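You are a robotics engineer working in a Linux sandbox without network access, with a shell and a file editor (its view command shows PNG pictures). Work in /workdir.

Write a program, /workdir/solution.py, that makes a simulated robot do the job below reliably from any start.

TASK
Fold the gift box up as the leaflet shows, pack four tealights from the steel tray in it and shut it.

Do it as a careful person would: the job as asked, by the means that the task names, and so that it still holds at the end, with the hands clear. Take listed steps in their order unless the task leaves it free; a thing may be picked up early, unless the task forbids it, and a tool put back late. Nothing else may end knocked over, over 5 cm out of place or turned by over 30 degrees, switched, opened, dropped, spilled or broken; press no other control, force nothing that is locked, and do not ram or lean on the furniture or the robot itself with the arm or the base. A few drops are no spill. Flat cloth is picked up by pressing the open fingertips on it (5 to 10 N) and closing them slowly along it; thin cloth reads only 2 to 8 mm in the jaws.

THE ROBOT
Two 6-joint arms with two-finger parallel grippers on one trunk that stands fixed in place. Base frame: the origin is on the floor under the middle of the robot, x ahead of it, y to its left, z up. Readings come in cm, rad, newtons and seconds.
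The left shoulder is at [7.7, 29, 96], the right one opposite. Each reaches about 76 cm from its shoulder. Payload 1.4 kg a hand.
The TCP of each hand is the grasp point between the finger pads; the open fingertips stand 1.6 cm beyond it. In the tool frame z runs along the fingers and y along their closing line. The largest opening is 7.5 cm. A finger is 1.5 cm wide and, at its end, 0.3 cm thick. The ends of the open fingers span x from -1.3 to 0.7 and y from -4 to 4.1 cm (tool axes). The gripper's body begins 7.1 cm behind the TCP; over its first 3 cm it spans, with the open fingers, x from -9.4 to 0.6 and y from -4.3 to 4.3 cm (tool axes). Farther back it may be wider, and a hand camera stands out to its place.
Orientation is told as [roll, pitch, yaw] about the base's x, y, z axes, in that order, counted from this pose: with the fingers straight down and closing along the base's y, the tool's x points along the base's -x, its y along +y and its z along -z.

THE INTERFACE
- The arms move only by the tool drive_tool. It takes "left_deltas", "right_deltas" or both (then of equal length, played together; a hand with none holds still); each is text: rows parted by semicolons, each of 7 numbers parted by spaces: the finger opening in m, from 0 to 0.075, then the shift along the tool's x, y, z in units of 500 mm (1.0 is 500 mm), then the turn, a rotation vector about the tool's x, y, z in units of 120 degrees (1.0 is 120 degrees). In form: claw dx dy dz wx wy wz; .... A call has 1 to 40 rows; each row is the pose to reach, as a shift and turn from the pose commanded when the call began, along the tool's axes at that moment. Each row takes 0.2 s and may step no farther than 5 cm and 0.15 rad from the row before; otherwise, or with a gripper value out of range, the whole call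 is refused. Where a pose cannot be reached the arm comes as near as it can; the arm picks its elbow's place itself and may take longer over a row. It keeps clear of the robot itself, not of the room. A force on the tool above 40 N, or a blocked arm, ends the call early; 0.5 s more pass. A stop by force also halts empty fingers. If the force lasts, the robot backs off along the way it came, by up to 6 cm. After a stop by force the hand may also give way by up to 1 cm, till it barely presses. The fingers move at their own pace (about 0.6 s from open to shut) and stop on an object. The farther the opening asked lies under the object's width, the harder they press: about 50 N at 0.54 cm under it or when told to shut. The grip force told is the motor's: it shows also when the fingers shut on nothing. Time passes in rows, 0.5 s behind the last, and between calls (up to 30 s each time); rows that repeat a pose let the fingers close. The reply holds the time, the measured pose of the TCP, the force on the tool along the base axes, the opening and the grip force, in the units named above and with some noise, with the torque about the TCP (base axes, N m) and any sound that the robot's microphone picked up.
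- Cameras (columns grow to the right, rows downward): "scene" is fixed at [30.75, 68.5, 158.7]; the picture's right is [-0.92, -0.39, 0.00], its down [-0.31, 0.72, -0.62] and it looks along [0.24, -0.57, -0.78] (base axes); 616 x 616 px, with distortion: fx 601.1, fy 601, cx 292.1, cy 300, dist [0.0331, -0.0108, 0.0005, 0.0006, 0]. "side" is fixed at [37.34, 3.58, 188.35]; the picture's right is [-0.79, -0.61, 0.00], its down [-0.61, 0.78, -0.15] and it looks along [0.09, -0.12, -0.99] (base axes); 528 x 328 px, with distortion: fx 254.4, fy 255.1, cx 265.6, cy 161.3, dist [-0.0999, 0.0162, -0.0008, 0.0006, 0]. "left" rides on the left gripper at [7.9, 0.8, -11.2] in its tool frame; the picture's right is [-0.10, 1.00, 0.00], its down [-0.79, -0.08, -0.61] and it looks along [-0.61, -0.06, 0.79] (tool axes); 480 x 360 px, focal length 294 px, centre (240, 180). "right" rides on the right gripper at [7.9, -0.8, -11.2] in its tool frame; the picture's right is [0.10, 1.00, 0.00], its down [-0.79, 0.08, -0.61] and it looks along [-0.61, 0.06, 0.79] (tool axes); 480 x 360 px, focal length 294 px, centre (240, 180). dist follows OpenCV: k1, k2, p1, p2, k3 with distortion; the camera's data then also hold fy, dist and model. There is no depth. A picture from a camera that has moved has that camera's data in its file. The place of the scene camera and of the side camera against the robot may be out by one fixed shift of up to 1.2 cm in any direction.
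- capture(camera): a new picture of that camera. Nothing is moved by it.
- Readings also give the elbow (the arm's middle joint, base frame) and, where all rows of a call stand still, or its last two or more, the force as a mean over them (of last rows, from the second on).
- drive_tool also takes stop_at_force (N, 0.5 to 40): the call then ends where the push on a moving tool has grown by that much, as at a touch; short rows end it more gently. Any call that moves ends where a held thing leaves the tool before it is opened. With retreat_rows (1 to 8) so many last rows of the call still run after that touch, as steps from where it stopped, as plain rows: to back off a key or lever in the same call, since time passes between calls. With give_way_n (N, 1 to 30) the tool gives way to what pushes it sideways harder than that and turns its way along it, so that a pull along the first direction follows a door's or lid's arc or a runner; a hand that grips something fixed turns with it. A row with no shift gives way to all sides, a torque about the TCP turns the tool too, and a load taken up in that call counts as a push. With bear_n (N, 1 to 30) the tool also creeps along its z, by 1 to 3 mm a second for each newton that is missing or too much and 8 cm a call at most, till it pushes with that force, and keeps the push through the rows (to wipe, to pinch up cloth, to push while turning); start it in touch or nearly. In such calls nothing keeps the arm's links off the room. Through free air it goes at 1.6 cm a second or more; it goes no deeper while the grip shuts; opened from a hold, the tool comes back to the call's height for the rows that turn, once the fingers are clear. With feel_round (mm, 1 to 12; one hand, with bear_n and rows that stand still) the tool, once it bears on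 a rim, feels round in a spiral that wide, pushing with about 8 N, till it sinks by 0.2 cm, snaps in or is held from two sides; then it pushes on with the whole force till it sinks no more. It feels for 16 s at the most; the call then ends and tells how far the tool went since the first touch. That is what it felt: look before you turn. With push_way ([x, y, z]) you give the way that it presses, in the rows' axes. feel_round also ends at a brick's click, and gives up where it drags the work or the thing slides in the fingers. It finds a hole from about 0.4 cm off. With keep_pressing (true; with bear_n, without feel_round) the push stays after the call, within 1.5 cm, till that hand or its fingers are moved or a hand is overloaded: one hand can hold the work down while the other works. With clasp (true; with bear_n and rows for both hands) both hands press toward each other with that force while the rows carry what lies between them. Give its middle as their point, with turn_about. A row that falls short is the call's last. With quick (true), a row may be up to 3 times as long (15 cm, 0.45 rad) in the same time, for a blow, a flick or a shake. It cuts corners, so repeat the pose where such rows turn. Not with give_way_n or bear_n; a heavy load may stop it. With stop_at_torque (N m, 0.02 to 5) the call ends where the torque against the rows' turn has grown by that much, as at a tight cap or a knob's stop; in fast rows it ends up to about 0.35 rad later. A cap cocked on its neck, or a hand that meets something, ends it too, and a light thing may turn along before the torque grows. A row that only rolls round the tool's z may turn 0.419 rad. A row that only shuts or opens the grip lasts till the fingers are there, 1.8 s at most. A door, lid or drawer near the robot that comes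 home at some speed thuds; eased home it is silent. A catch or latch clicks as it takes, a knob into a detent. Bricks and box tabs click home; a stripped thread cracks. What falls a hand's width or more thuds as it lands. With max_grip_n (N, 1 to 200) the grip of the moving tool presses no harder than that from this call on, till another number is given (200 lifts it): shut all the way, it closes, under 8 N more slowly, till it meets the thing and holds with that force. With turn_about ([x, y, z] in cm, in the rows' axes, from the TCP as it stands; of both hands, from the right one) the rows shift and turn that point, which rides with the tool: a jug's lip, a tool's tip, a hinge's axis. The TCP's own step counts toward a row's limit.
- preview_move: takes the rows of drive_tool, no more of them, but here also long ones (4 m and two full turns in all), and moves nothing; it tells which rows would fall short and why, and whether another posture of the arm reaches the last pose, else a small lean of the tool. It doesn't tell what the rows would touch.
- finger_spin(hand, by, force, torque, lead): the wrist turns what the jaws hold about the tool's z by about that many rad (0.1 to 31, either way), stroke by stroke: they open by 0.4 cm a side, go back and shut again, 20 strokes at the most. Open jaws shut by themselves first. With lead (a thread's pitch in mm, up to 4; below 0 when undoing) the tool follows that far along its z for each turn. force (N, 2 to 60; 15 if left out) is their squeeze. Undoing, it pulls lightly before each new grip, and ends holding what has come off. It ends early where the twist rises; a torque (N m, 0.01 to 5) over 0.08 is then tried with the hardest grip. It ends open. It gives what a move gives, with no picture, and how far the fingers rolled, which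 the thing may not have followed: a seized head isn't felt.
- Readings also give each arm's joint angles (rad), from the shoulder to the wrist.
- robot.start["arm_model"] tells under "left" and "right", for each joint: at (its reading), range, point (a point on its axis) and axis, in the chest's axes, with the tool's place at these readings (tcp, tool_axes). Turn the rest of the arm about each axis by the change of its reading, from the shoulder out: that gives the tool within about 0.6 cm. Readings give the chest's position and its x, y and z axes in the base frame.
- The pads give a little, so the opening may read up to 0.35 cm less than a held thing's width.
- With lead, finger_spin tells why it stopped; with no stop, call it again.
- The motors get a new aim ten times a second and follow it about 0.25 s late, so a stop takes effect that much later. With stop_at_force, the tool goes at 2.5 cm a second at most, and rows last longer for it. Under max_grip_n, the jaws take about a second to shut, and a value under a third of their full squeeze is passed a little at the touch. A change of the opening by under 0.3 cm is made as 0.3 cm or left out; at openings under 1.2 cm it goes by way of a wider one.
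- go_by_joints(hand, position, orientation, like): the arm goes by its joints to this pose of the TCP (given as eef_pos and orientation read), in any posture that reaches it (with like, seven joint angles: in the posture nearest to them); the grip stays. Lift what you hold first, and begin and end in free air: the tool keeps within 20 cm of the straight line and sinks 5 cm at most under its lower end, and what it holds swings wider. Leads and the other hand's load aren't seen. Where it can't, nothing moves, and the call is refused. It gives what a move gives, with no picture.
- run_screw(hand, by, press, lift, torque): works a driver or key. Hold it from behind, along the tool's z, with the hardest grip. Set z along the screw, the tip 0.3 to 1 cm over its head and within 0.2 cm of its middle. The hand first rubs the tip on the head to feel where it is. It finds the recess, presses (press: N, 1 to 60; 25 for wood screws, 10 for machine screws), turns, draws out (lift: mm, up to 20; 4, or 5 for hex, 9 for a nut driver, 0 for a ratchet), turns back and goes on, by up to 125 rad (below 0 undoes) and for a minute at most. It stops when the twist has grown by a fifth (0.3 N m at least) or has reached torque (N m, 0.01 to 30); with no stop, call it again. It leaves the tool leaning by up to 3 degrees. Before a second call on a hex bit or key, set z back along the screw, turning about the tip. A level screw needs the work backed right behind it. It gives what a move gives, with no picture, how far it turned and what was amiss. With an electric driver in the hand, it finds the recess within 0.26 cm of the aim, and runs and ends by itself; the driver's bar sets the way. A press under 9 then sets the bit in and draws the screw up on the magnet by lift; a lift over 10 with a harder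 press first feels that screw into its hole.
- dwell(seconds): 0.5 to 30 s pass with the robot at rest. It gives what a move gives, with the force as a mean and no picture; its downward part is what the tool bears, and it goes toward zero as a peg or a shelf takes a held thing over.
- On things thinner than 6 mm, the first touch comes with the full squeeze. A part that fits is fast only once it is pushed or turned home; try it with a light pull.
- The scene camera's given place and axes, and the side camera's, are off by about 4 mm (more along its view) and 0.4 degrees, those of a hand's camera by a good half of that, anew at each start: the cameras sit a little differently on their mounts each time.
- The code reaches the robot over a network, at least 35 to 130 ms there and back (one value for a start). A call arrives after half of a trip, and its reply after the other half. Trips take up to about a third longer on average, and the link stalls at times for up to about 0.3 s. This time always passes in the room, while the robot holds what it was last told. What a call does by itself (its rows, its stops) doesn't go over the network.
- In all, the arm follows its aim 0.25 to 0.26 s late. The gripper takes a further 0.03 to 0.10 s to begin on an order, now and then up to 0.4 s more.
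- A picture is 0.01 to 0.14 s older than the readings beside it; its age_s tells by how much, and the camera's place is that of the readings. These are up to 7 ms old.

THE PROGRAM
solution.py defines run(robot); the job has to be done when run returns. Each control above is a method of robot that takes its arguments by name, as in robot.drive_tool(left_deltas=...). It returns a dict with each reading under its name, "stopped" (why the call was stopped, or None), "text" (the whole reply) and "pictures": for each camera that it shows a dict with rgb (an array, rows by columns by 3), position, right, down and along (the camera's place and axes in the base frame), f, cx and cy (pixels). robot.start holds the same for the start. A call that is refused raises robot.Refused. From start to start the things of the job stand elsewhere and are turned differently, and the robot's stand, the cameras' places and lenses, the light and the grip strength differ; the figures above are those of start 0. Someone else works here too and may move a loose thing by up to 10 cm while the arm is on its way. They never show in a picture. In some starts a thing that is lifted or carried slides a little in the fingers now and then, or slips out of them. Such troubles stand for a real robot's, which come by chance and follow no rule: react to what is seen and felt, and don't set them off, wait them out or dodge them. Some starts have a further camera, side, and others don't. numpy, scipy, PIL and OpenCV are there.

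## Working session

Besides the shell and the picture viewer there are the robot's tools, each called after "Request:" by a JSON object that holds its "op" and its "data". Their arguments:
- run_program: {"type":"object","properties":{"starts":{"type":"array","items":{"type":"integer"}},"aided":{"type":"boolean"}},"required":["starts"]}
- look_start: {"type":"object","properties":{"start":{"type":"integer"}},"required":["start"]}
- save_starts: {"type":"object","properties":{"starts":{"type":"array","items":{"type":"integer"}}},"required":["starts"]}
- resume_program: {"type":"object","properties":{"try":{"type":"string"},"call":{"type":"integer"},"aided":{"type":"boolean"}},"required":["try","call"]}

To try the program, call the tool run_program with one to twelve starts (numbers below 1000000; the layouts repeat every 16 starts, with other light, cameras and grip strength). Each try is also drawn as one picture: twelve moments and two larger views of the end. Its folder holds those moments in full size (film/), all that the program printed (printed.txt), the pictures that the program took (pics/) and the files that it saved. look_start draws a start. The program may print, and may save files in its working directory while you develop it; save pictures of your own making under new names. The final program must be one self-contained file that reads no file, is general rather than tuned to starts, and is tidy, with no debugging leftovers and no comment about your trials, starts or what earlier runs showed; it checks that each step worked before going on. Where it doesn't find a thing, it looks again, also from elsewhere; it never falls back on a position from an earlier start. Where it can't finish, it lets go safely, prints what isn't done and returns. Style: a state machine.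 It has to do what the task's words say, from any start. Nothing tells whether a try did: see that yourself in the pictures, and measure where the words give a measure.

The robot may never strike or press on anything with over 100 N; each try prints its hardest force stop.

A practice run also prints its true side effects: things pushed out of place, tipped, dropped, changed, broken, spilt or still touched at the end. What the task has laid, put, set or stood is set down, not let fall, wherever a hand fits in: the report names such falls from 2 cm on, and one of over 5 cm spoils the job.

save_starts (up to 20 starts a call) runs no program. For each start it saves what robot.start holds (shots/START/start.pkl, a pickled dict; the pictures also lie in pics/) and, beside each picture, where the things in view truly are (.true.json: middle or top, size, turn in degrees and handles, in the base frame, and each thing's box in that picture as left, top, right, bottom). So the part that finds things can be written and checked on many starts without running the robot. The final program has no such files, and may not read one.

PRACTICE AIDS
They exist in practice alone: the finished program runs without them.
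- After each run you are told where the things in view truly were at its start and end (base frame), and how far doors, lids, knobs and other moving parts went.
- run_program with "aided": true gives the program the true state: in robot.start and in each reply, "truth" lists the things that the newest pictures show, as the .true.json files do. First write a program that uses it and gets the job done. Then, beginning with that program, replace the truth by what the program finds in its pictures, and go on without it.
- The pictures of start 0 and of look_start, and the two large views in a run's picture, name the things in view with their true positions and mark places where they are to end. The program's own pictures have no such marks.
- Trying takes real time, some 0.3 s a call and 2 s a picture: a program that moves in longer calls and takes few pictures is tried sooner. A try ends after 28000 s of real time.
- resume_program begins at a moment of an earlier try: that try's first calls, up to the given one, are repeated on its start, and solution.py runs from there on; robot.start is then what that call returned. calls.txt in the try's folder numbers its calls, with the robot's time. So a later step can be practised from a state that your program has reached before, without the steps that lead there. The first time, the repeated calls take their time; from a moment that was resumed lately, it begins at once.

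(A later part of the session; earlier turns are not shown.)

```bash
cd /workdir; cat src/a_geometry.py src/b_box.py src/c_pictures.py
```

```text
import re

import cv2
import numpy as np
from scipy import ndimage
from scipy.spatial.transform import Rotation

# ---------------------------------------------------------------- geometry
# Lengths are in cm, forces in N; angles are in degrees unless they are joint angles.

HANDS = ("left", "right")
FINGERS_DOWN = np.diag([-1.0, 1.0, -1.0])


class Failed(Exception):
    """A step that cannot be finished."""


def rotation(vector):
    return cv2.Rodrigues(np.asarray(vector, float))[0]


def rotation_vector(matrix):
    return Rotation.from_matrix(matrix).as_rotvec()


def rx(degrees):
    return rotation([np.radians(degrees), 0, 0])


def ry(degrees):
    return rotation([0, np.radians(degrees), 0])


def rz(degrees):
    return rotation([0, 0, np.radians(degrees)])


def sin(degrees):
    return np.sin(np.radians(degrees))


def cos(degrees):
    return np.cos(np.radians(degrees))


def wrap(degrees):
    return (degrees + 180) % 360 - 180


def pose(turn=None, place=(0, 0, 0)):
    m = np.eye(4)
    if turn is not None:
        m[:3, :3] = turn
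    m[:3, 3] = place
    return m


def inverse(m):
    return pose(m[:3, :3].T, -m[:3, :3].T @ m[:3, 3])


def apply(m, points):
    return np.asarray(points, float) @ m[:3, :3].T + m[:3, 3]


def turn_about(vector, point):
    r = rotation(vector)
    return pose(r, point - r @ point)


def between(a, b, share):
    turn = rotation(share * rotation_vector(a[:3, :3].T @ b[:3, :3]))
    return pose(a[:3, :3] @ turn, a[:3, 3] + share * (b[:3, 3] - a[:3, 3]))


def apart(a, b):
    """Distance and angle (rad) between two poses."""
    return (np.linalg.norm(b[:3, 3] - a[:3, 3]),
            np.linalg.norm(rotation_vector(a[:3, :3].T @ b[:3, :3])))


def twists_at(axes, point):
    """Unit shifts along three axes (columns) and unit turns about them, through a point."""
    return np.block([[axes.T, np.zeros((3, 3))], [np.cross(point, axes.T), axes.T]])


def attitude(yaw, pitch=0.0, roll=0.0):
    """Tool axes. The fingers' sloping backs face `yaw`, the camera sits opposite;
    a positive pitch leans the hand toward `yaw`, a positive roll toward `yaw` - 90."""
    return rz(yaw) @ ry(pitch) @ rx(roll) @ FINGERS_DOWN


# ---------------------------------------------------------------- arm kinematics

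JOINTS = [0, 1, 3, 4, 5, 6]
TIP = pose(place=(0, 0, 1.6))  # the fingertips, seen from the TCP


class Chain:
    """Kinematics of one arm, up to the point between its fingertips."""

    def __init__(self, model, chest):
        self.zero = np.array(model["at"])[JOINTS]
        self.limits = np.array(model["range"])[JOINTS]
        self.points = apply(chest, np.array(model["point"])[JOINTS])
        axes = np.array(model["axis"])[JOINTS] @ chest[:3, :3].T
        self.axes = axes / np.linalg.norm(axes, axis=1)[:, None]
        tool = Rotation.from_matrix(np.array(model["tool_axes"]).T).as_matrix()
        self.home = chest @ pose(tool, model["tcp"]) @ TIP

    def forward(self, q):
        """The tip's pose, and a point on each joint's axis with that axis."""
        m, points, axes = np.eye(4), np.empty((6, 3)), np.empty((6, 3))
        for i in range(6):
            points[i] = m[:3, :3] @ self.points[i] + m[:3, 3]
            axes[i] = m[:3, :3] @ self.axes[i]
            m = m @ turn_about(self.axes[i] * (q[i] - self.zero[i]), self.points[i])
        return m @ self.home, points, axes

    def tip(self, q):
        return self.forward(q)[0]

    def jacobian(self, q):
        m, points, axes = self.forward(q)
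        return np.vstack([np.cross(axes, m[:3, 3] - points).T, axes.T])

    def guess(self, goal):
        offset = goal[:3, 3] - self.points[0]
        bearing = np.arctan2(offset[1], offset[0])
        fin = np.arctan2(-goal[1, 0], -goal[0, 0])
        roll = np.radians(wrap(np.degrees(fin - bearing)))
        return np.array([bearing, 0.7, 1.5, 0.9, 1.57, np.clip(roll, -2, 2)]) * [
            np.sign(self.axes[0][2]), 1, 1, 1, 1, -np.sign(self.axes[0][2])]

    def solve(self, goal, q, low, high):
        """Joint angles for a tip pose; at a joint's limit the place counts before the attitude."""
        weight = np.array([1, 1, 1, 4, 4, 4.0])
        q = np.clip(q, low, high)
        for _ in range(40):
            m, points, axes = self.forward(q)
            turn = cv2.Rodrigues(goal[:3, :3] @ m[:3, :3].T)[0].ravel()
            error = np.r_[goal[:3, 3] - m[:3, 3], turn] * weight
            jac = np.vstack([np.cross(axes, m[:3, 3] - points).T, axes.T]) * weight[:, None]
            for _ in range(2):
                step = np.linalg.solve(jac.T @ jac + 0.05 * np.eye(6), jac.T @ error)
                held = ((q <= low) & (step < 0)) | ((q >= high) & (step > 0))
                if not held.any():
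                    break
                jac[:, held] = 0
            if np.abs(step).max() < 2e-4:
                break
            q = np.clip(q + step * min(1, 0.3 / np.abs(step).max()), low, high)
        return q


# ---------------------------------------------------------------- the box's cut
# Box frame: origin under the middle of the floor, y toward the lid, z up.
# Panels of the +x side end in "+", their mirror images in "-".

CARD = 0.26
HALF_WIDTH, HALF_LENGTH, WALL = 8.15, 8.65, 4.77
EAR_CREASE, LID_CREASE, FLAP_CREASE, WING_CREASE = 8.32, 13.42, 29.72, 7.65


class Panel:
    """A convex piece of card, hinged on its parent; the outline lies in the flat blank."""

    def __init__(self, parent, pivot, axis, outline):
        self.parent = parent
        self.pivot = np.array([*pivot, CARD / 2])
        self.axis = np.array([*axis, 0.0])
        self.outline = np.array(outline, float)
        sides = np.roll(self.outline, -1, 0) - self.outline
        outward = np.c_[sides[:, 1], -sides[:, 0], np.zeros(len(sides))]
        self.normals = np.vstack([outward, [0, 0, 1], [0, 0, -1]])
        self.levels = np.r_[(outward[:, :2] * self.outline).sum(1), CARD, 0]
        samples, tangents = [], []
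        for corner, side in zip(self.outline, sides):
            length = np.linalg.norm(side)
            count = max(1, int(length / 0.55))
            samples += [[*(corner + side * (i + 0.5) / count), 0] for i in range(count)]
            tangents += [[*(side / length), 0]] * count
        self.samples, self.tangents = np.array(samples), np.array(tangents)


def cut_blank():
    def mirror(outline):
        return [(-x, y) for x, y in outline][::-1]

    def whole(half):
        return half + mirror(half)

    panels = {
        "floor": Panel(None, (0, 0), (1, 0), whole([(8.15, -8.65), (8.15, 8.65)])),
        "front": Panel("floor", (0, -8.65), (-1, 0), whole([(8.2, -13.42), (8.2, -8.65)])),
        "rim": Panel("front", (0, -13.42), (-1, 0), whole([(7.9, -14.1), (8.1, -13.42)])),
        "inner": Panel("rim", (0, -14.1), (-1, 0), whole([(7.55, -18.78), (7.85, -14.1)])),
        "back": Panel("floor", (0, 8.65), (1, 0), whole([(8.15, 8.65), (8.15, 13.42)])),
        "lid": Panel("back", (0, 13.42), (1, 0), whole([(7.65, 13.42), (7.65, 29.72)])),
        "flap": Panel("lid", (0, 29.72), (1, 0), whole([(7.1, 29.72), (6.0, 33.55)])),
    }
    for s, tag in ((1, "+"), (-1, "-")):
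        sided = list if s > 0 else mirror
        panels["side" + tag] = Panel("floor", (8.15 * s, 0), (0, -s), sided(
            [(8.15, -8.32), (12.9, -8.32), (12.9, 8.32), (8.15, 8.32)]))
        panels["front ear" + tag] = Panel("side" + tag, (0, -8.32), (-1, 0), sided(
            [(8.4, -14.3), (11.65, -14.3), (12.7, -12.3), (12.7, -8.32), (8.4, -8.32)]))
        panels["back ear" + tag] = Panel("side" + tag, (0, 8.32), (1, 0), sided(
            [(8.45, 8.32), (12.72, 8.32), (12.72, 11.9), (11.66, 13.78), (8.45, 13.78)]))
        panels["wing" + tag] = Panel("lid", (7.65 * s, 0), (0, -s), sided(
            [(7.65, 13.9), (8.95, 14.5), (10.0, 15.6), (10.85, 16.8), (11.66, 18.3),
             (11.66, 27.4), (7.65, 28.8)]))
    return panels


PANELS = cut_blank()
NAMES = list(PANELS)
HINGES = NAMES[1:]


def hangs_on(name, hinge):
    while name is not None and name != hinge:
        name = PANELS[name].parent
    return name is not None


MOVES_WITH = np.array([[hangs_on(name, hinge) for hinge in HINGES] for name in NAMES], float)


def panel_poses(box, angles):
    poses = {}
    for name, panel in PANELS.items():
        if panel.parent is None:
            poses[name] = box
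        else:
            fold = turn_about(panel.axis * np.radians(angles.get(name, 0.0)), panel.pivot)
            poses[name] = poses[panel.parent] @ fold
    return poses


def first_hits(poses, origin, directions):
    """For each ray the index of the first panel that it meets (or -1), and how far off."""
    depth, index = np.full(len(directions), 1e9), np.full(len(directions), -1)
    for i, (name, panel) in enumerate(PANELS.items()):
        local = inverse(poses[name])
        rate = directions @ local[:3, :3].T @ panel.normals.T
        rate[np.abs(rate) < 1e-9] = 1e-9
        crossing = (panel.levels - panel.normals @ apply(local, origin)) / rate
        enters = np.where(rate < 0, crossing, 0).max(1)
        leaves = np.where(rate > 0, crossing, 1e9).min(1)
        nearer = (enters < leaves) & (enters < depth)
        depth[nearer], index[nearer] = enters[nearer], i
    return index, depth


# ---------------------------------------------------------------- pictures

class View:
    """A picture with its lens, and the arm readings that go with it."""

    def __init__(self, name, picture, joints, gaps):
        self.name, self.joints, self.gaps = name, joints, gaps
        self.rgb = picture["rgb"]
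        axes = np.c_[picture["right"], picture["down"], picture["along"]]
        self.told = pose(Rotation.from_matrix(axes).as_matrix(), picture["position"])
        self.focal = np.array([picture["f"], picture.get("fy", picture["f"])])
        self.centre = np.array([picture["cx"], picture["cy"]]) - 0.5
        self.dist = picture.get("dist")
        light = np.log(cv2.GaussianBlur(self.rgb.astype(np.float32), (0, 0), 0.7) + 8)
        # Red over blue, red over green and brightness, all as logarithms.
        self.tones = np.dstack([light[..., 0] - light[..., 2], light[..., 0] - light[..., 1],
                                light.mean(-1)])
        self.card = self.card_tone()

    def card_tone(self):
        tones = self.tones.reshape(-1, 3)[::7]
        warm, red, bright = tones.T
        brown = (warm > 0.25) & (warm < 0.85) & (red > 0.08) & (red < 0.33) & (bright > 4.3)
        if brown.sum() < 30:
            return np.array([0.48, 0.18, 5.0])
        tone = np.array([np.percentile(warm[brown], 70, method="nearest"), 0, 0])
        for _ in range(3):
            tone = np.median(tones[brown & (np.abs(warm - tone[0]) < 0.09)], 0)
        return tone

    def is_card(self, tones):
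        warm, red, bright = np.moveaxis(tones - self.card, -1, 0)
        return (warm > -0.15) & (warm < 0.35) & (np.abs(red - 0.02) < 0.11) & (bright > -1.3)

    def distortion(self, xy):
        k1, k2, p1, p2, k3 = self.dist
        x, y = xy[..., 0], xy[..., 1]
        r = np.minimum(x * x + y * y, 3.0)
        gain = k1 * r + k2 * r ** 2 + k3 * r ** 3
        return np.stack([x * gain + 2 * p1 * x * y + p2 * (r + 2 * x * x),
                         y * gain + p1 * (r + 2 * y * y) + 2 * p2 * x * y], -1)

    def project(self, camera, points):
        local = apply(inverse(camera), points)
        xy = local[..., :2] / np.maximum(local[..., 2:], 1e-3)
        if self.dist is not None:
            xy = xy + self.distortion(xy)
        return np.where(local[..., 2:] > 1, xy * self.focal + self.centre, -1e4)

    def rays(self, camera, pixels):
        seen = xy = (np.asarray(pixels, float) - self.centre) / self.focal
        if self.dist is not None:
            for _ in range(8):
                xy = seen - self.distortion(xy)
        return xy @ camera[:3, :2].T + camera[:3, 2]

    def inside(self, pixels, margin=4):
        size = np.array(self.rgb.shape[1::-1])
        return ((pixels > margin) & (pixels < size - 1 - margin)).all(-1)

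    def sample(self, pixels):
        pixels = pixels.astype(np.float32)
        return cv2.remap(self.tones, pixels[..., 0], pixels[..., 1], cv2.INTER_LINEAR,
                         borderMode=cv2.BORDER_REPLICATE)

    def card_edges(self, camera, poses):
        """The card's edges that should show: points, pixels, outward normals in the picture,
        panel indices, and whether more card lies behind them."""
        parts = [(apply(poses[name], panel.samples), panel.tangents @ poses[name][:3, :3].T,
                  np.tile(poses[name][:3, 2], (len(panel.samples), 1)),
                  np.full(len(panel.samples), i)) for i, (name, panel) in enumerate(PANELS.items())]
        points, tangents, faces, index = (np.concatenate(part) for part in zip(*parts))
        sight = points - camera[:3, 3]
        from_above = (sight * faces).sum(1) < 0
        from_outside = (sight * np.cross(tangents, faces)).sum(1) < 0
        points = points + faces * CARD * (from_above != from_outside)[:, None]
        pixels = self.project(camera, points)
        keep = self.inside(pixels)
        points, tangents, index, pixels, from_above = (
            a[keep] for a in (points, tangents, index, pixels, from_above))
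        along = self.project(camera, points + 0.05 * tangents) - pixels
        along /= np.linalg.norm(along, axis=1)[:, None] + 1e-9
        normals = np.c_[-along[:, 1], along[:, 0]] * np.where(from_above, 1, -1)[:, None]
        probes = np.vstack([pixels + step * normals for step in (-1.0, 2.5, 5.0)])
        hit, depth = (a.reshape(3, -1)
                      for a in first_hits(poses, camera[:3, 3], self.rays(camera, probes)))
        free = (hit[1] < 0) & (hit[2] < 0)
        backed = (hit[1] >= 0) & (hit[2] >= 0) & (depth[1] > depth[0] + 2.0)
        keep = (hit[0] == index) & (free | backed)
        return points[keep], pixels[keep], normals[keep], index[keep], backed[keep]

    def find_edges(self, pixels, normals, backed, reach):
        """How far along its normal each edge is found, and whether it is found."""
        steps = np.arange(-reach - 3, reach + 3.01, 0.5)
        lines = pixels[:, None] + steps[:, None] * normals[:, None]
        along = np.c_[-normals[:, 1], normals[:, 0]][:, None]
        tones = sum(self.sample(lines + k * along) for k in (-1.5, 0, 1.5)) / 3
        near = (tones[:, :-12] + tones[:, 2:-10]) / 2
        far = (tones[:, 12:] + tones[:, 10:-2]) / 2
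        change = tones[:, 8:-4] - tones[:, 4:-8]
        steps = steps[6:-6]
        onto_table = (self.is_card(near) & (near[..., 0] - far[..., 0] > 0.1)
                      & (far[..., 2] > self.card[2] - 0.7))
        onto_card = self.is_card(near) & self.is_card(far)
        score = np.where(backed[:, None], onto_card * np.abs(change[..., 2]) * 1.4,
                         onto_table * (change[..., 2] - 0.8 * change[..., 0]))
        best = np.argmax(score * (1 - 0.4 * (steps / reach) ** 2), 1)
        peak = np.clip(best, 1, len(steps) - 2)
        a, b, c = (score[np.arange(len(pixels)), peak + k] for k in (-1, 0, 1))
        fine = np.clip(0.5 * (c - a) / np.maximum(2 * b - a - c, 1e-6), -0.5, 0.5)
        return steps[peak] + 0.5 * fine, (best == peak) & (b > 0.1)

    def find_fingertip(self, expected):
        """The end of a dark finger that enters the picture from below, or None."""
        left, top = np.round(expected).astype(int) - 16
        bright = self.tones[top:top + 40, left:left + 33, 2]
        dark, ground = np.percentile(bright[-6:], 20), np.median(bright[:8])
        if ground - dark < 0.7 or bright[:5].min() < ground - 0.35:
            return None
        labels, _ = ndimage.label(np.exp(bright) < (np.exp(dark) + np.exp(ground)) / 2)
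        rows, columns = np.nonzero(labels == np.bincount(labels[-1][labels[-1] > 0]).argmax())
        end = columns[rows <= rows.min() + 3]
        if np.ptp(end) > 13:
            return None
        return np.array([left + end.mean(), top + rows.min() - 0.5])
```

```bash
cd /workdir; cat src/d_belief.py
```

```text
# ---------------------------------------------------------------- belief

class Belief:
    """An iterated Kalman filter over the box's place, its creases, the table's height,
    and the errors of the joint readings and of the cameras' mounts."""

    PLACE, TABLE, ANGLES, JITTER = slice(0, 3), 3, slice(4, 18), slice(18, 24)
    OFFSETS = {"left": slice(24, 30), "right": slice(30, 36)}
    MOUNTS = {"left": slice(36, 42), "right": slice(42, 48),
              "scene": slice(48, 54), "side": slice(54, 60)}
    JITTER_SPREAD = [0.1] * 3 + [0.004] * 3

    def __init__(self, chains):
        self.chains = chains
        self.x = np.zeros(60)
        spread = np.zeros(60)
        spread[self.PLACE], spread[self.TABLE] = [2, 2, 0.05], 2.0
        spread[self.ANGLES], spread[self.JITTER] = 0.002, self.JITTER_SPREAD
        for hand in HANDS:
            spread[self.OFFSETS[hand]] = np.radians([1.0, 2.0, 2.5, 3.5, 2.0, 2.5])
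            spread[self.MOUNTS[hand]] = [0.2, 0.2, 0.3] + [0.005] * 3
        for name in ("scene", "side"):
            spread[self.MOUNTS[name]] = [0.8, 0.8, 1.0] + [0.007] * 3
        self.cov = np.diag(spread ** 2)

    # -- what is believed

    @property
    def table(self):
        return self.x[self.TABLE]

    @property
    def box(self):
        return pose(rotation([0, 0, self.x[2]]), [self.x[0], self.x[1], self.table])

    @property
    def angles(self):
        return dict(zip(HINGES, np.degrees(self.x[self.ANGLES])))

    def poses(self):
        return panel_poses(self.box, self.angles)

    def doubt(self, hinge):
        i = self.ANGLES.start + HINGES.index(hinge)
        return np.degrees(np.sqrt(self.cov[i, i]))

    def offsets(self, hand):
        return self.x[self.OFFSETS[hand]]

    def camera(self, view):
        """The camera's pose, and how each unknown would move it."""
        twists = np.zeros((len(self.x), 6))
        mount, jitter = self.x[self.MOUNTS[view.name]], self.x[self.JITTER]
        camera = view.told @ pose(rotation(mount[3:]), mount[:3])
        if view.name in HANDS:
            chain, q = self.chains[view.name], view.joints[view.name]
            tip, points, axes = chain.forward(q + self.offsets(view.name))
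            camera = tip @ pose(rotation(jitter[3:]), jitter[:3]) @ inverse(chain.tip(q)) @ camera
            twists[self.OFFSETS[view.name]] = np.c_[np.cross(points, axes), axes]
            twists[self.JITTER] = twists_at(tip[:3, :3], tip[:3, 3])
        twists[self.MOUNTS[view.name]] = twists_at(camera[:3, :3], camera[:3, 3])
        return camera, twists

    # -- what is expected after a deed

    def reset(self, index, value, spread):
        self.x[index] = value
        self.cov[index, :] = self.cov[:, index] = 0
        index = np.arange(len(self.x))[index]
        self.cov[index, index] = np.square(spread)

    def expect_angle(self, hinge, degrees, spread):
        self.reset(self.ANGLES.start + HINGES.index(hinge), np.radians(degrees), np.radians(spread))

    def expect_shift(self, spread, degrees, box=None):
        if box is not None:
            self.x[self.PLACE] = box[0, 3], box[1, 3], np.arctan2(box[1, 0], box[0, 0])
        self.cov[:3, :3] += np.diag([spread, spread, np.radians(degrees)]) ** 2

    # -- what is measured

    def measure(self, jacobian, residual, noise):
        jacobian = np.atleast_2d(jacobian)
        total = jacobian @ self.cov @ jacobian.T + noise ** 2 * np.eye(len(jacobian))
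        gain = np.linalg.solve(total, jacobian @ self.cov).T
        self.x += gain @ np.atleast_1d(residual)
        self.cov -= gain @ jacobian @ self.cov
        self.cov = (self.cov + self.cov.T) / 2

    def see_fingertips(self, view):
        """The hand's own fingertips show how its camera sits."""
        half = view.gaps[view.name] / 2
        for y in ([0.0] if half < 0.05 else [-half - 0.17, half + 0.17] if half > 2 else []):
            tip = self.chains[view.name].tip(view.joints[view.name])
            corner = apply(tip, [0.62, y, -0.1])
            mount = self.x[self.MOUNTS[view.name]]

            def pixel(m):
                return view.project(view.told @ pose(rotation(m[3:]), m[:3]), corner)

            found = view.find_fingertip(pixel(mount))
            if found is not None:
                jacobian = np.zeros((2, len(self.x)))
                jacobian[:, self.MOUNTS[view.name]] = np.transpose(
                    [(pixel(mount + 1e-3 * e) - pixel(mount)) / 1e-3 for e in np.eye(6)])
                self.measure(jacobian, found - pixel(mount), 1.5)

    def hidden(self, view, camera, points):
        """Which points lie behind an arm, or behind the viewing hand's own fingers."""
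        hidden = np.zeros(len(points), bool)
        sight = points - camera[:3, 3]
        for hand in HANDS:
            if hand == view.name:
                continue
            centres, radii = arm_spheres(self.chains[hand], view.joints[hand] + self.offsets(hand))
            centres = centres - camera[:3, 3]
            share = np.clip(sight @ centres.T / (sight ** 2).sum(1)[:, None], 0, 1)
            miss = np.linalg.norm(sight[:, None] * share[..., None] - centres, axis=2)
            hidden |= (miss < radii).any(1)
        return hidden

    def edge_rows(self, view):
        """The edges that should show, with how each unknown would move them in the picture."""
        camera, camera_twists = self.camera(view)
        poses = self.poses()
        edges = view.card_edges(camera, poses)
        clear = ~self.hidden(view, camera, edges[0])
        points, pixels, normals, index, backed = (a[clear] for a in edges)
        slope = np.stack([((view.project(camera, points + 0.01 * e) - pixels) * normals).sum(1)
                          for e in np.eye(3)], 1) / 0.01
        lever = np.c_[slope, np.cross(points, slope)]
        jacobian = -lever @ camera_twists.T
        jacobian[:, :4] = lever @ twists_at(np.eye(3), self.box[:3, 3])[[0, 1, 5, 2]].T
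        axes = np.array([poses[h][:3, :3] @ PANELS[h].axis for h in HINGES])
        pivots = np.array([apply(poses[h], PANELS[h].pivot) for h in HINGES])
        jacobian[:, self.ANGLES] = lever @ np.c_[np.cross(pivots, axes), axes].T * MOVES_WITH[index]
        noise = np.hypot(1.0, 0.15 * np.linalg.norm(slope, axis=1)) * np.where(backed, 1.5, 1)
        return pixels, normals, index, backed, jacobian, noise

    def see(self, view):
        """Fit the card's edges in a picture. Returns, per panel, the edge points that agree
        with the fit and those that should show."""
        if view.name in HANDS:
            self.see_fingertips(view)
        self.reset(self.JITTER, 0, self.JITTER_SPREAD)
        prior, information, cov = self.x.copy(), np.linalg.inv(self.cov), self.cov
        for widest in (45, 32, 22, 15, 10, 7, 5, 3, 3):
            pixels, normals, index, backed, jacobian, noise = self.edge_rows(view)
            if len(pixels) < 6:
                self.x = prior
                return np.zeros(len(NAMES)), np.zeros(len(NAMES))
            doubt = np.sqrt(((jacobian @ self.cov) * jacobian).sum(1))
            reach = int(np.clip(3 * np.percentile(doubt, 90), 3, widest))
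            offsets, found = view.find_edges(pixels, normals, backed, reach)
            found &= np.abs(offsets) < 3 * doubt + 3
            width = np.minimum(3 * doubt + 3, reach)
            step = np.zeros(len(prior))
            for share in (1, 0.6, 0.4, 0.3):
                miss = offsets - jacobian @ step
                weight = (found / (1 + (miss / (share * width)) ** 2) ** 2
                          / np.maximum(noise, width / 3) ** 2)
                cov = np.linalg.inv(information + jacobian.T @ (jacobian * weight[:, None]))
                step = cov @ (jacobian.T @ (weight * offsets) - information @ (self.x - prior))
            self.x += step
        self.cov = (cov + cov.T) / 2
        agree = found & (np.abs(offsets - jacobian @ step) < 1.5)
        return (np.bincount(index[agree], minlength=len(NAMES)),
                np.bincount(index, minlength=len(NAMES)))


# Spheres that cover the hand: x, y, z from the fingertips, and a radius.
HAND_SPHERES = np.array([
    (-0.5, 0, -1, 1.3), (-1.5, 0, -3.5, 2.5), (-2, 0, -7, 3.5), (-6.5, 0, -7, 3.5),
    (-2, 3, -9, 3), (-2, -3, -9, 3), (-7, 3, -9, 3), (-7, -3, -9, 3),
    (-4.4, 0, -13, 3.5), (-4.4, 0, -17, 3.8), (2, 0, -12.8, 1.2), (5, 0, -12.8, 1.2),
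    (7.9, 0, -12.8, 2.2)])


def arm_spheres(chain, q):
    tip, points, _ = chain.forward(q)
    links = [a + (b - a) * share for a, b in zip(points[1:4], points[2:5])
             for share in np.linspace(0, 1, 6)]
    return (np.vstack([apply(tip, HAND_SPHERES[:, :3]), links]),
            np.r_[HAND_SPHERES[:, 3], np.full(len(links), 4.5)])
```

```bash
cd /workdir; cat src/e_arms.py
```

```text
# ---------------------------------------------------------------- moving the arms

STIFFNESS = np.array([80, 80, 80, 12, 10, 10.0])  # of the joints, N m per rad
DEAD_BAND = np.array([0.006, 0.024, 0.016, 0.026, 0.019, 0.016])  # from their friction, rad


class Stop:
    """A place on a hand's way: the tip's pose, the opening, and the force to push with
    at a point that lies `aside` along the fingers' closing line."""

    def __init__(self, tip, gap=None, force=(0, 0, 0), speed=2.5, aside=0.0):
        self.tip, self.gap, self.speed = tip, gap, speed
        self.force = np.r_[force, np.cross(aside * tip[:3, 1], force)]


class Arm:
    """Turns ways of the true fingertips into commands that allow for the joints' offsets,
    friction and softness."""

    def __init__(self, hand, chain, belief, reply):
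        self.hand, self.chain, self.belief = hand, chain, belief
        self.read(reply)
        self.restart()

    def restart(self):
        self.command = self.chain.tip(self.joints)
        self.aim, self.lead = self.joints.copy(), np.zeros(6)
        self.gap, self.force, self.extra = self.opening, np.zeros(6), np.zeros(6)

    def read(self, reply):
        self.joints = np.array(reply[self.hand + "_joint angles"])[JOINTS]
        self.opening = reply[self.hand + "_finger_gap"]
        self.squeeze = reply[self.hand + "_grip_force"]

    @property
    def tip(self):
        return self.chain.tip(self.joints + self.belief.offsets(self.hand))

    @property
    def aimed_tip(self):
        return self.chain.tip(self.aim + self.belief.offsets(self.hand))

    def solve(self, tip, near=None):
        """The joint readings at which the true fingertips stand at a pose."""
        offsets = self.belief.offsets(self.hand)
        low, high = self.chain.limits.T + offsets + [[0.06], [-0.06]]
        low[2] = max(low[2], 0.5)
        start = self.chain.guess(tip) if near is None else near + offsets
        return self.chain.solve(tip, start, low, high) - offsets

    def shortfall(self, tip):
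        return apart(tip, self.chain.tip(self.solve(tip) + self.belief.offsets(self.hand)))

    def steps(self, stops):
        """Joint aims, openings and forces, one for each row."""
        tip, q, gap, force, steps = self.aimed_tip, self.aim, self.gap, self.force, []
        for stop in stops:
            end_gap = gap if stop.gap is None else stop.gap
            distance, angle = apart(tip, stop.tip)
            count = int(np.ceil(max(distance / stop.speed, angle / min(0.13, 0.1 * stop.speed),
                                    abs(end_gap - gap) / 2.5,
                                    np.linalg.norm(stop.force[:3] - force[:3]) / 4, 0.1) - 0.05))
            for i in range(1, count + 1):
                share = i / count
                q = self.solve(between(tip, stop.tip, share), q)
                steps.append((q, gap + share * (end_gap - gap), force + share * (stop.force - force)))
            tip, gap, force = stop.tip, end_gap, stop.force
        return steps

    def command_for(self, q, lead, force):
        torque = self.chain.jacobian(q).T @ (force + self.extra) / 100
        low, high = self.chain.limits.T + [[0.005], [-0.005]]
        return self.chain.tip(np.clip(q + lead + torque / STIFFNESS, low, high))

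    def commands(self, steps):
        """Lead each joint by its dead band in the way that it goes."""
        rows = []
        for q, gap, force in steps:
            rate = np.clip((q - self.aim) / 0.003, -1, 1)
            self.lead = rate * DEAD_BAND + (1 - np.abs(rate)) * self.lead * 0.7
            self.aim, self.gap, self.force = q, gap, force
            rows.append((self.command_for(q, self.lead, force), gap))
        return rows

    def text_for(self, rows):
        """The rows (tip pose, opening) as drive_tool takes them."""
        origin, lines = TIP @ inverse(self.command), []
        for self.command, gap in rows:
            delta = origin @ self.command @ inverse(TIP)
            numbers = np.r_[np.clip(gap, 0, 7.5) / 100, delta[:3, 3] / 50,
                            rotation_vector(delta[:3, :3]) / np.radians(120)]
            lines.append(" ".join(f"{n:.6f}" for n in numbers))
        return "; ".join(lines)

    def insist(self, limit, gain=0.8):
        """Push harder from now on, by what would take up the tip's lag."""
        jacobian = self.chain.jacobian(self.joints)[:3]
        softness = jacobian / STIFFNESS @ jacobian.T / 100
        extra = self.extra[:3] + gain * np.linalg.solve(softness, (self.aimed_tip - self.tip)[:3, 3])
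        self.extra[:3] = extra * min(1, limit / np.linalg.norm(extra))

    def correction(self):
        """A row that takes up what the joints still lack of their aims."""
        lack = self.aim - self.joints
        onward = np.sign(lack) * np.maximum(np.sign(lack) * self.lead + np.abs(lack), DEAD_BAND)
        self.lead = np.where(np.abs(lack) > 0.003, np.clip(onward, -2 * DEAD_BAND, 2 * DEAD_BAND),
                             0.5 * self.lead)
        return [(self.command_for(self.aim, self.lead, self.force), self.gap)]


class Stopped(Exception):
    """A move that the robot cut short."""


class Body:
    """The robot: both arms and the cameras."""

    def __init__(self, robot):
        self.robot = robot
        start = robot.start
        chest = pose(np.array(start["chest axes"]).T, start["chest position"])
        chains = {hand: Chain(start["arm_model"][hand], chest) for hand in HANDS}
        self.belief = Belief(chains)
        self.arms = {hand: Arm(hand, chains[hand], self.belief, start) for hand in HANDS}
        self.fixed_cameras = [name for name in start["pictures"] if name not in HANDS]
        self.heard = ""

    def call(self, control, **arguments):
        reply = getattr(self.robot, control)(**arguments)
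        if "left_joint angles" in reply:
            for arm in self.arms.values():
                arm.read(reply)
        self.heard += "".join(line for line in reply["text"].split("\n") if "sound" in line)
        return reply

    def view(self, name):
        picture = self.call("capture", camera=name)["pictures"][name]
        return View(name, picture, {hand: arm.joints for hand, arm in self.arms.items()},
                    {hand: arm.opening for hand, arm in self.arms.items()})

    def wait(self, seconds):
        self.call("dwell", seconds=seconds)

    def play(self, rows, through=True, **options):
        """Send rows (tip pose, opening) for one hand or both, split where they step too far."""
        length = max(len(r) for r in rows.values())
        rows = {hand: r + r[-1:] * (length - len(r)) for hand, r in rows.items()}
        last = {hand: self.arms[hand].command for hand in rows}
        fine = {hand: [] for hand in rows}
        to_tcp = inverse(TIP)
        for i in range(length):
            spans = [apart(last[hand] @ to_tcp, rows[hand][i][0] @ to_tcp) for hand in rows]
            parts = int(max(max(d / 4.7, a / 0.147) for d, a in spans)) + 1
            for hand in rows:
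                tip, gap = rows[hand][i]
                fine[hand] += [(between(last[hand], tip, (k + 1) / parts), gap) for k in range(parts)]
                last[hand] = tip
        done, count = 0, len(next(iter(fine.values())))
        while done < count:
            reply = self.call("drive_tool", **options, **{
                hand + "_deltas": self.arms[hand].text_for(fine[hand][done:done + 40])
                for hand in fine})
            stop = reply["stopped"] or ("out of reach" if "short by" in reply["text"] else "")
            if through and "held thing left" in stop:
                done += int(re.search(r"row (\d+)", stop)[1])
                for hand in fine:
                    self.arms[hand].command = self.arms[hand].chain.tip(self.arms[hand].joints)
                    fine[hand] = fine[hand][min(done, count - 1):]
                return self.play(fine, through, **options)
            if stop:
                for hand in fine:
                    self.arms[hand].restart()
                raise Stopped(stop)
            done += 40

    def move(self, hand, *stops, **options):
        self.move_both({hand: stops}, **options)

    def move_both(self, ways, **options):
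        self.play({hand: self.arms[hand].commands(self.arms[hand].steps(stops))
                   for hand, stops in ways.items()}, **options)

    def grip(self, hand, gap, force=200):
        """Move the fingers alone, and wait until they are there."""
        arm = self.arms[hand]
        arm.gap = gap
        self.play({hand: [(arm.command, gap)]}, max_grip_n=force)

    def settle(self, hand, tolerance=0.2, tries=3):
        """Bring a hand that is in free air to where it was sent."""
        arm = self.arms[hand]
        for _ in range(tries):
            if apart(arm.tip, arm.aimed_tip)[0] < tolerance:
                break
            self.play({hand: arm.correction()})

    def swing(self, hand, tip):
        """Go by the joints; this also makes the robot's own aim known again."""
        arm = self.arms[hand]
        q = arm.solve(tip)
        command = arm.chain.tip(q)
        tcp = command @ inverse(TIP)
        self.call("go_by_joints", hand=hand, position=tcp[:3, 3].tolist(),
                  orientation=Rotation.from_matrix(tcp[:3, :3] @ FINGERS_DOWN).as_euler("xyz").tolist(),
                  like=np.insert(q, 2, 0).tolist())
        arm.command, arm.aim = command, q
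        arm.lead, arm.force, arm.extra = np.zeros((3, 6))
```

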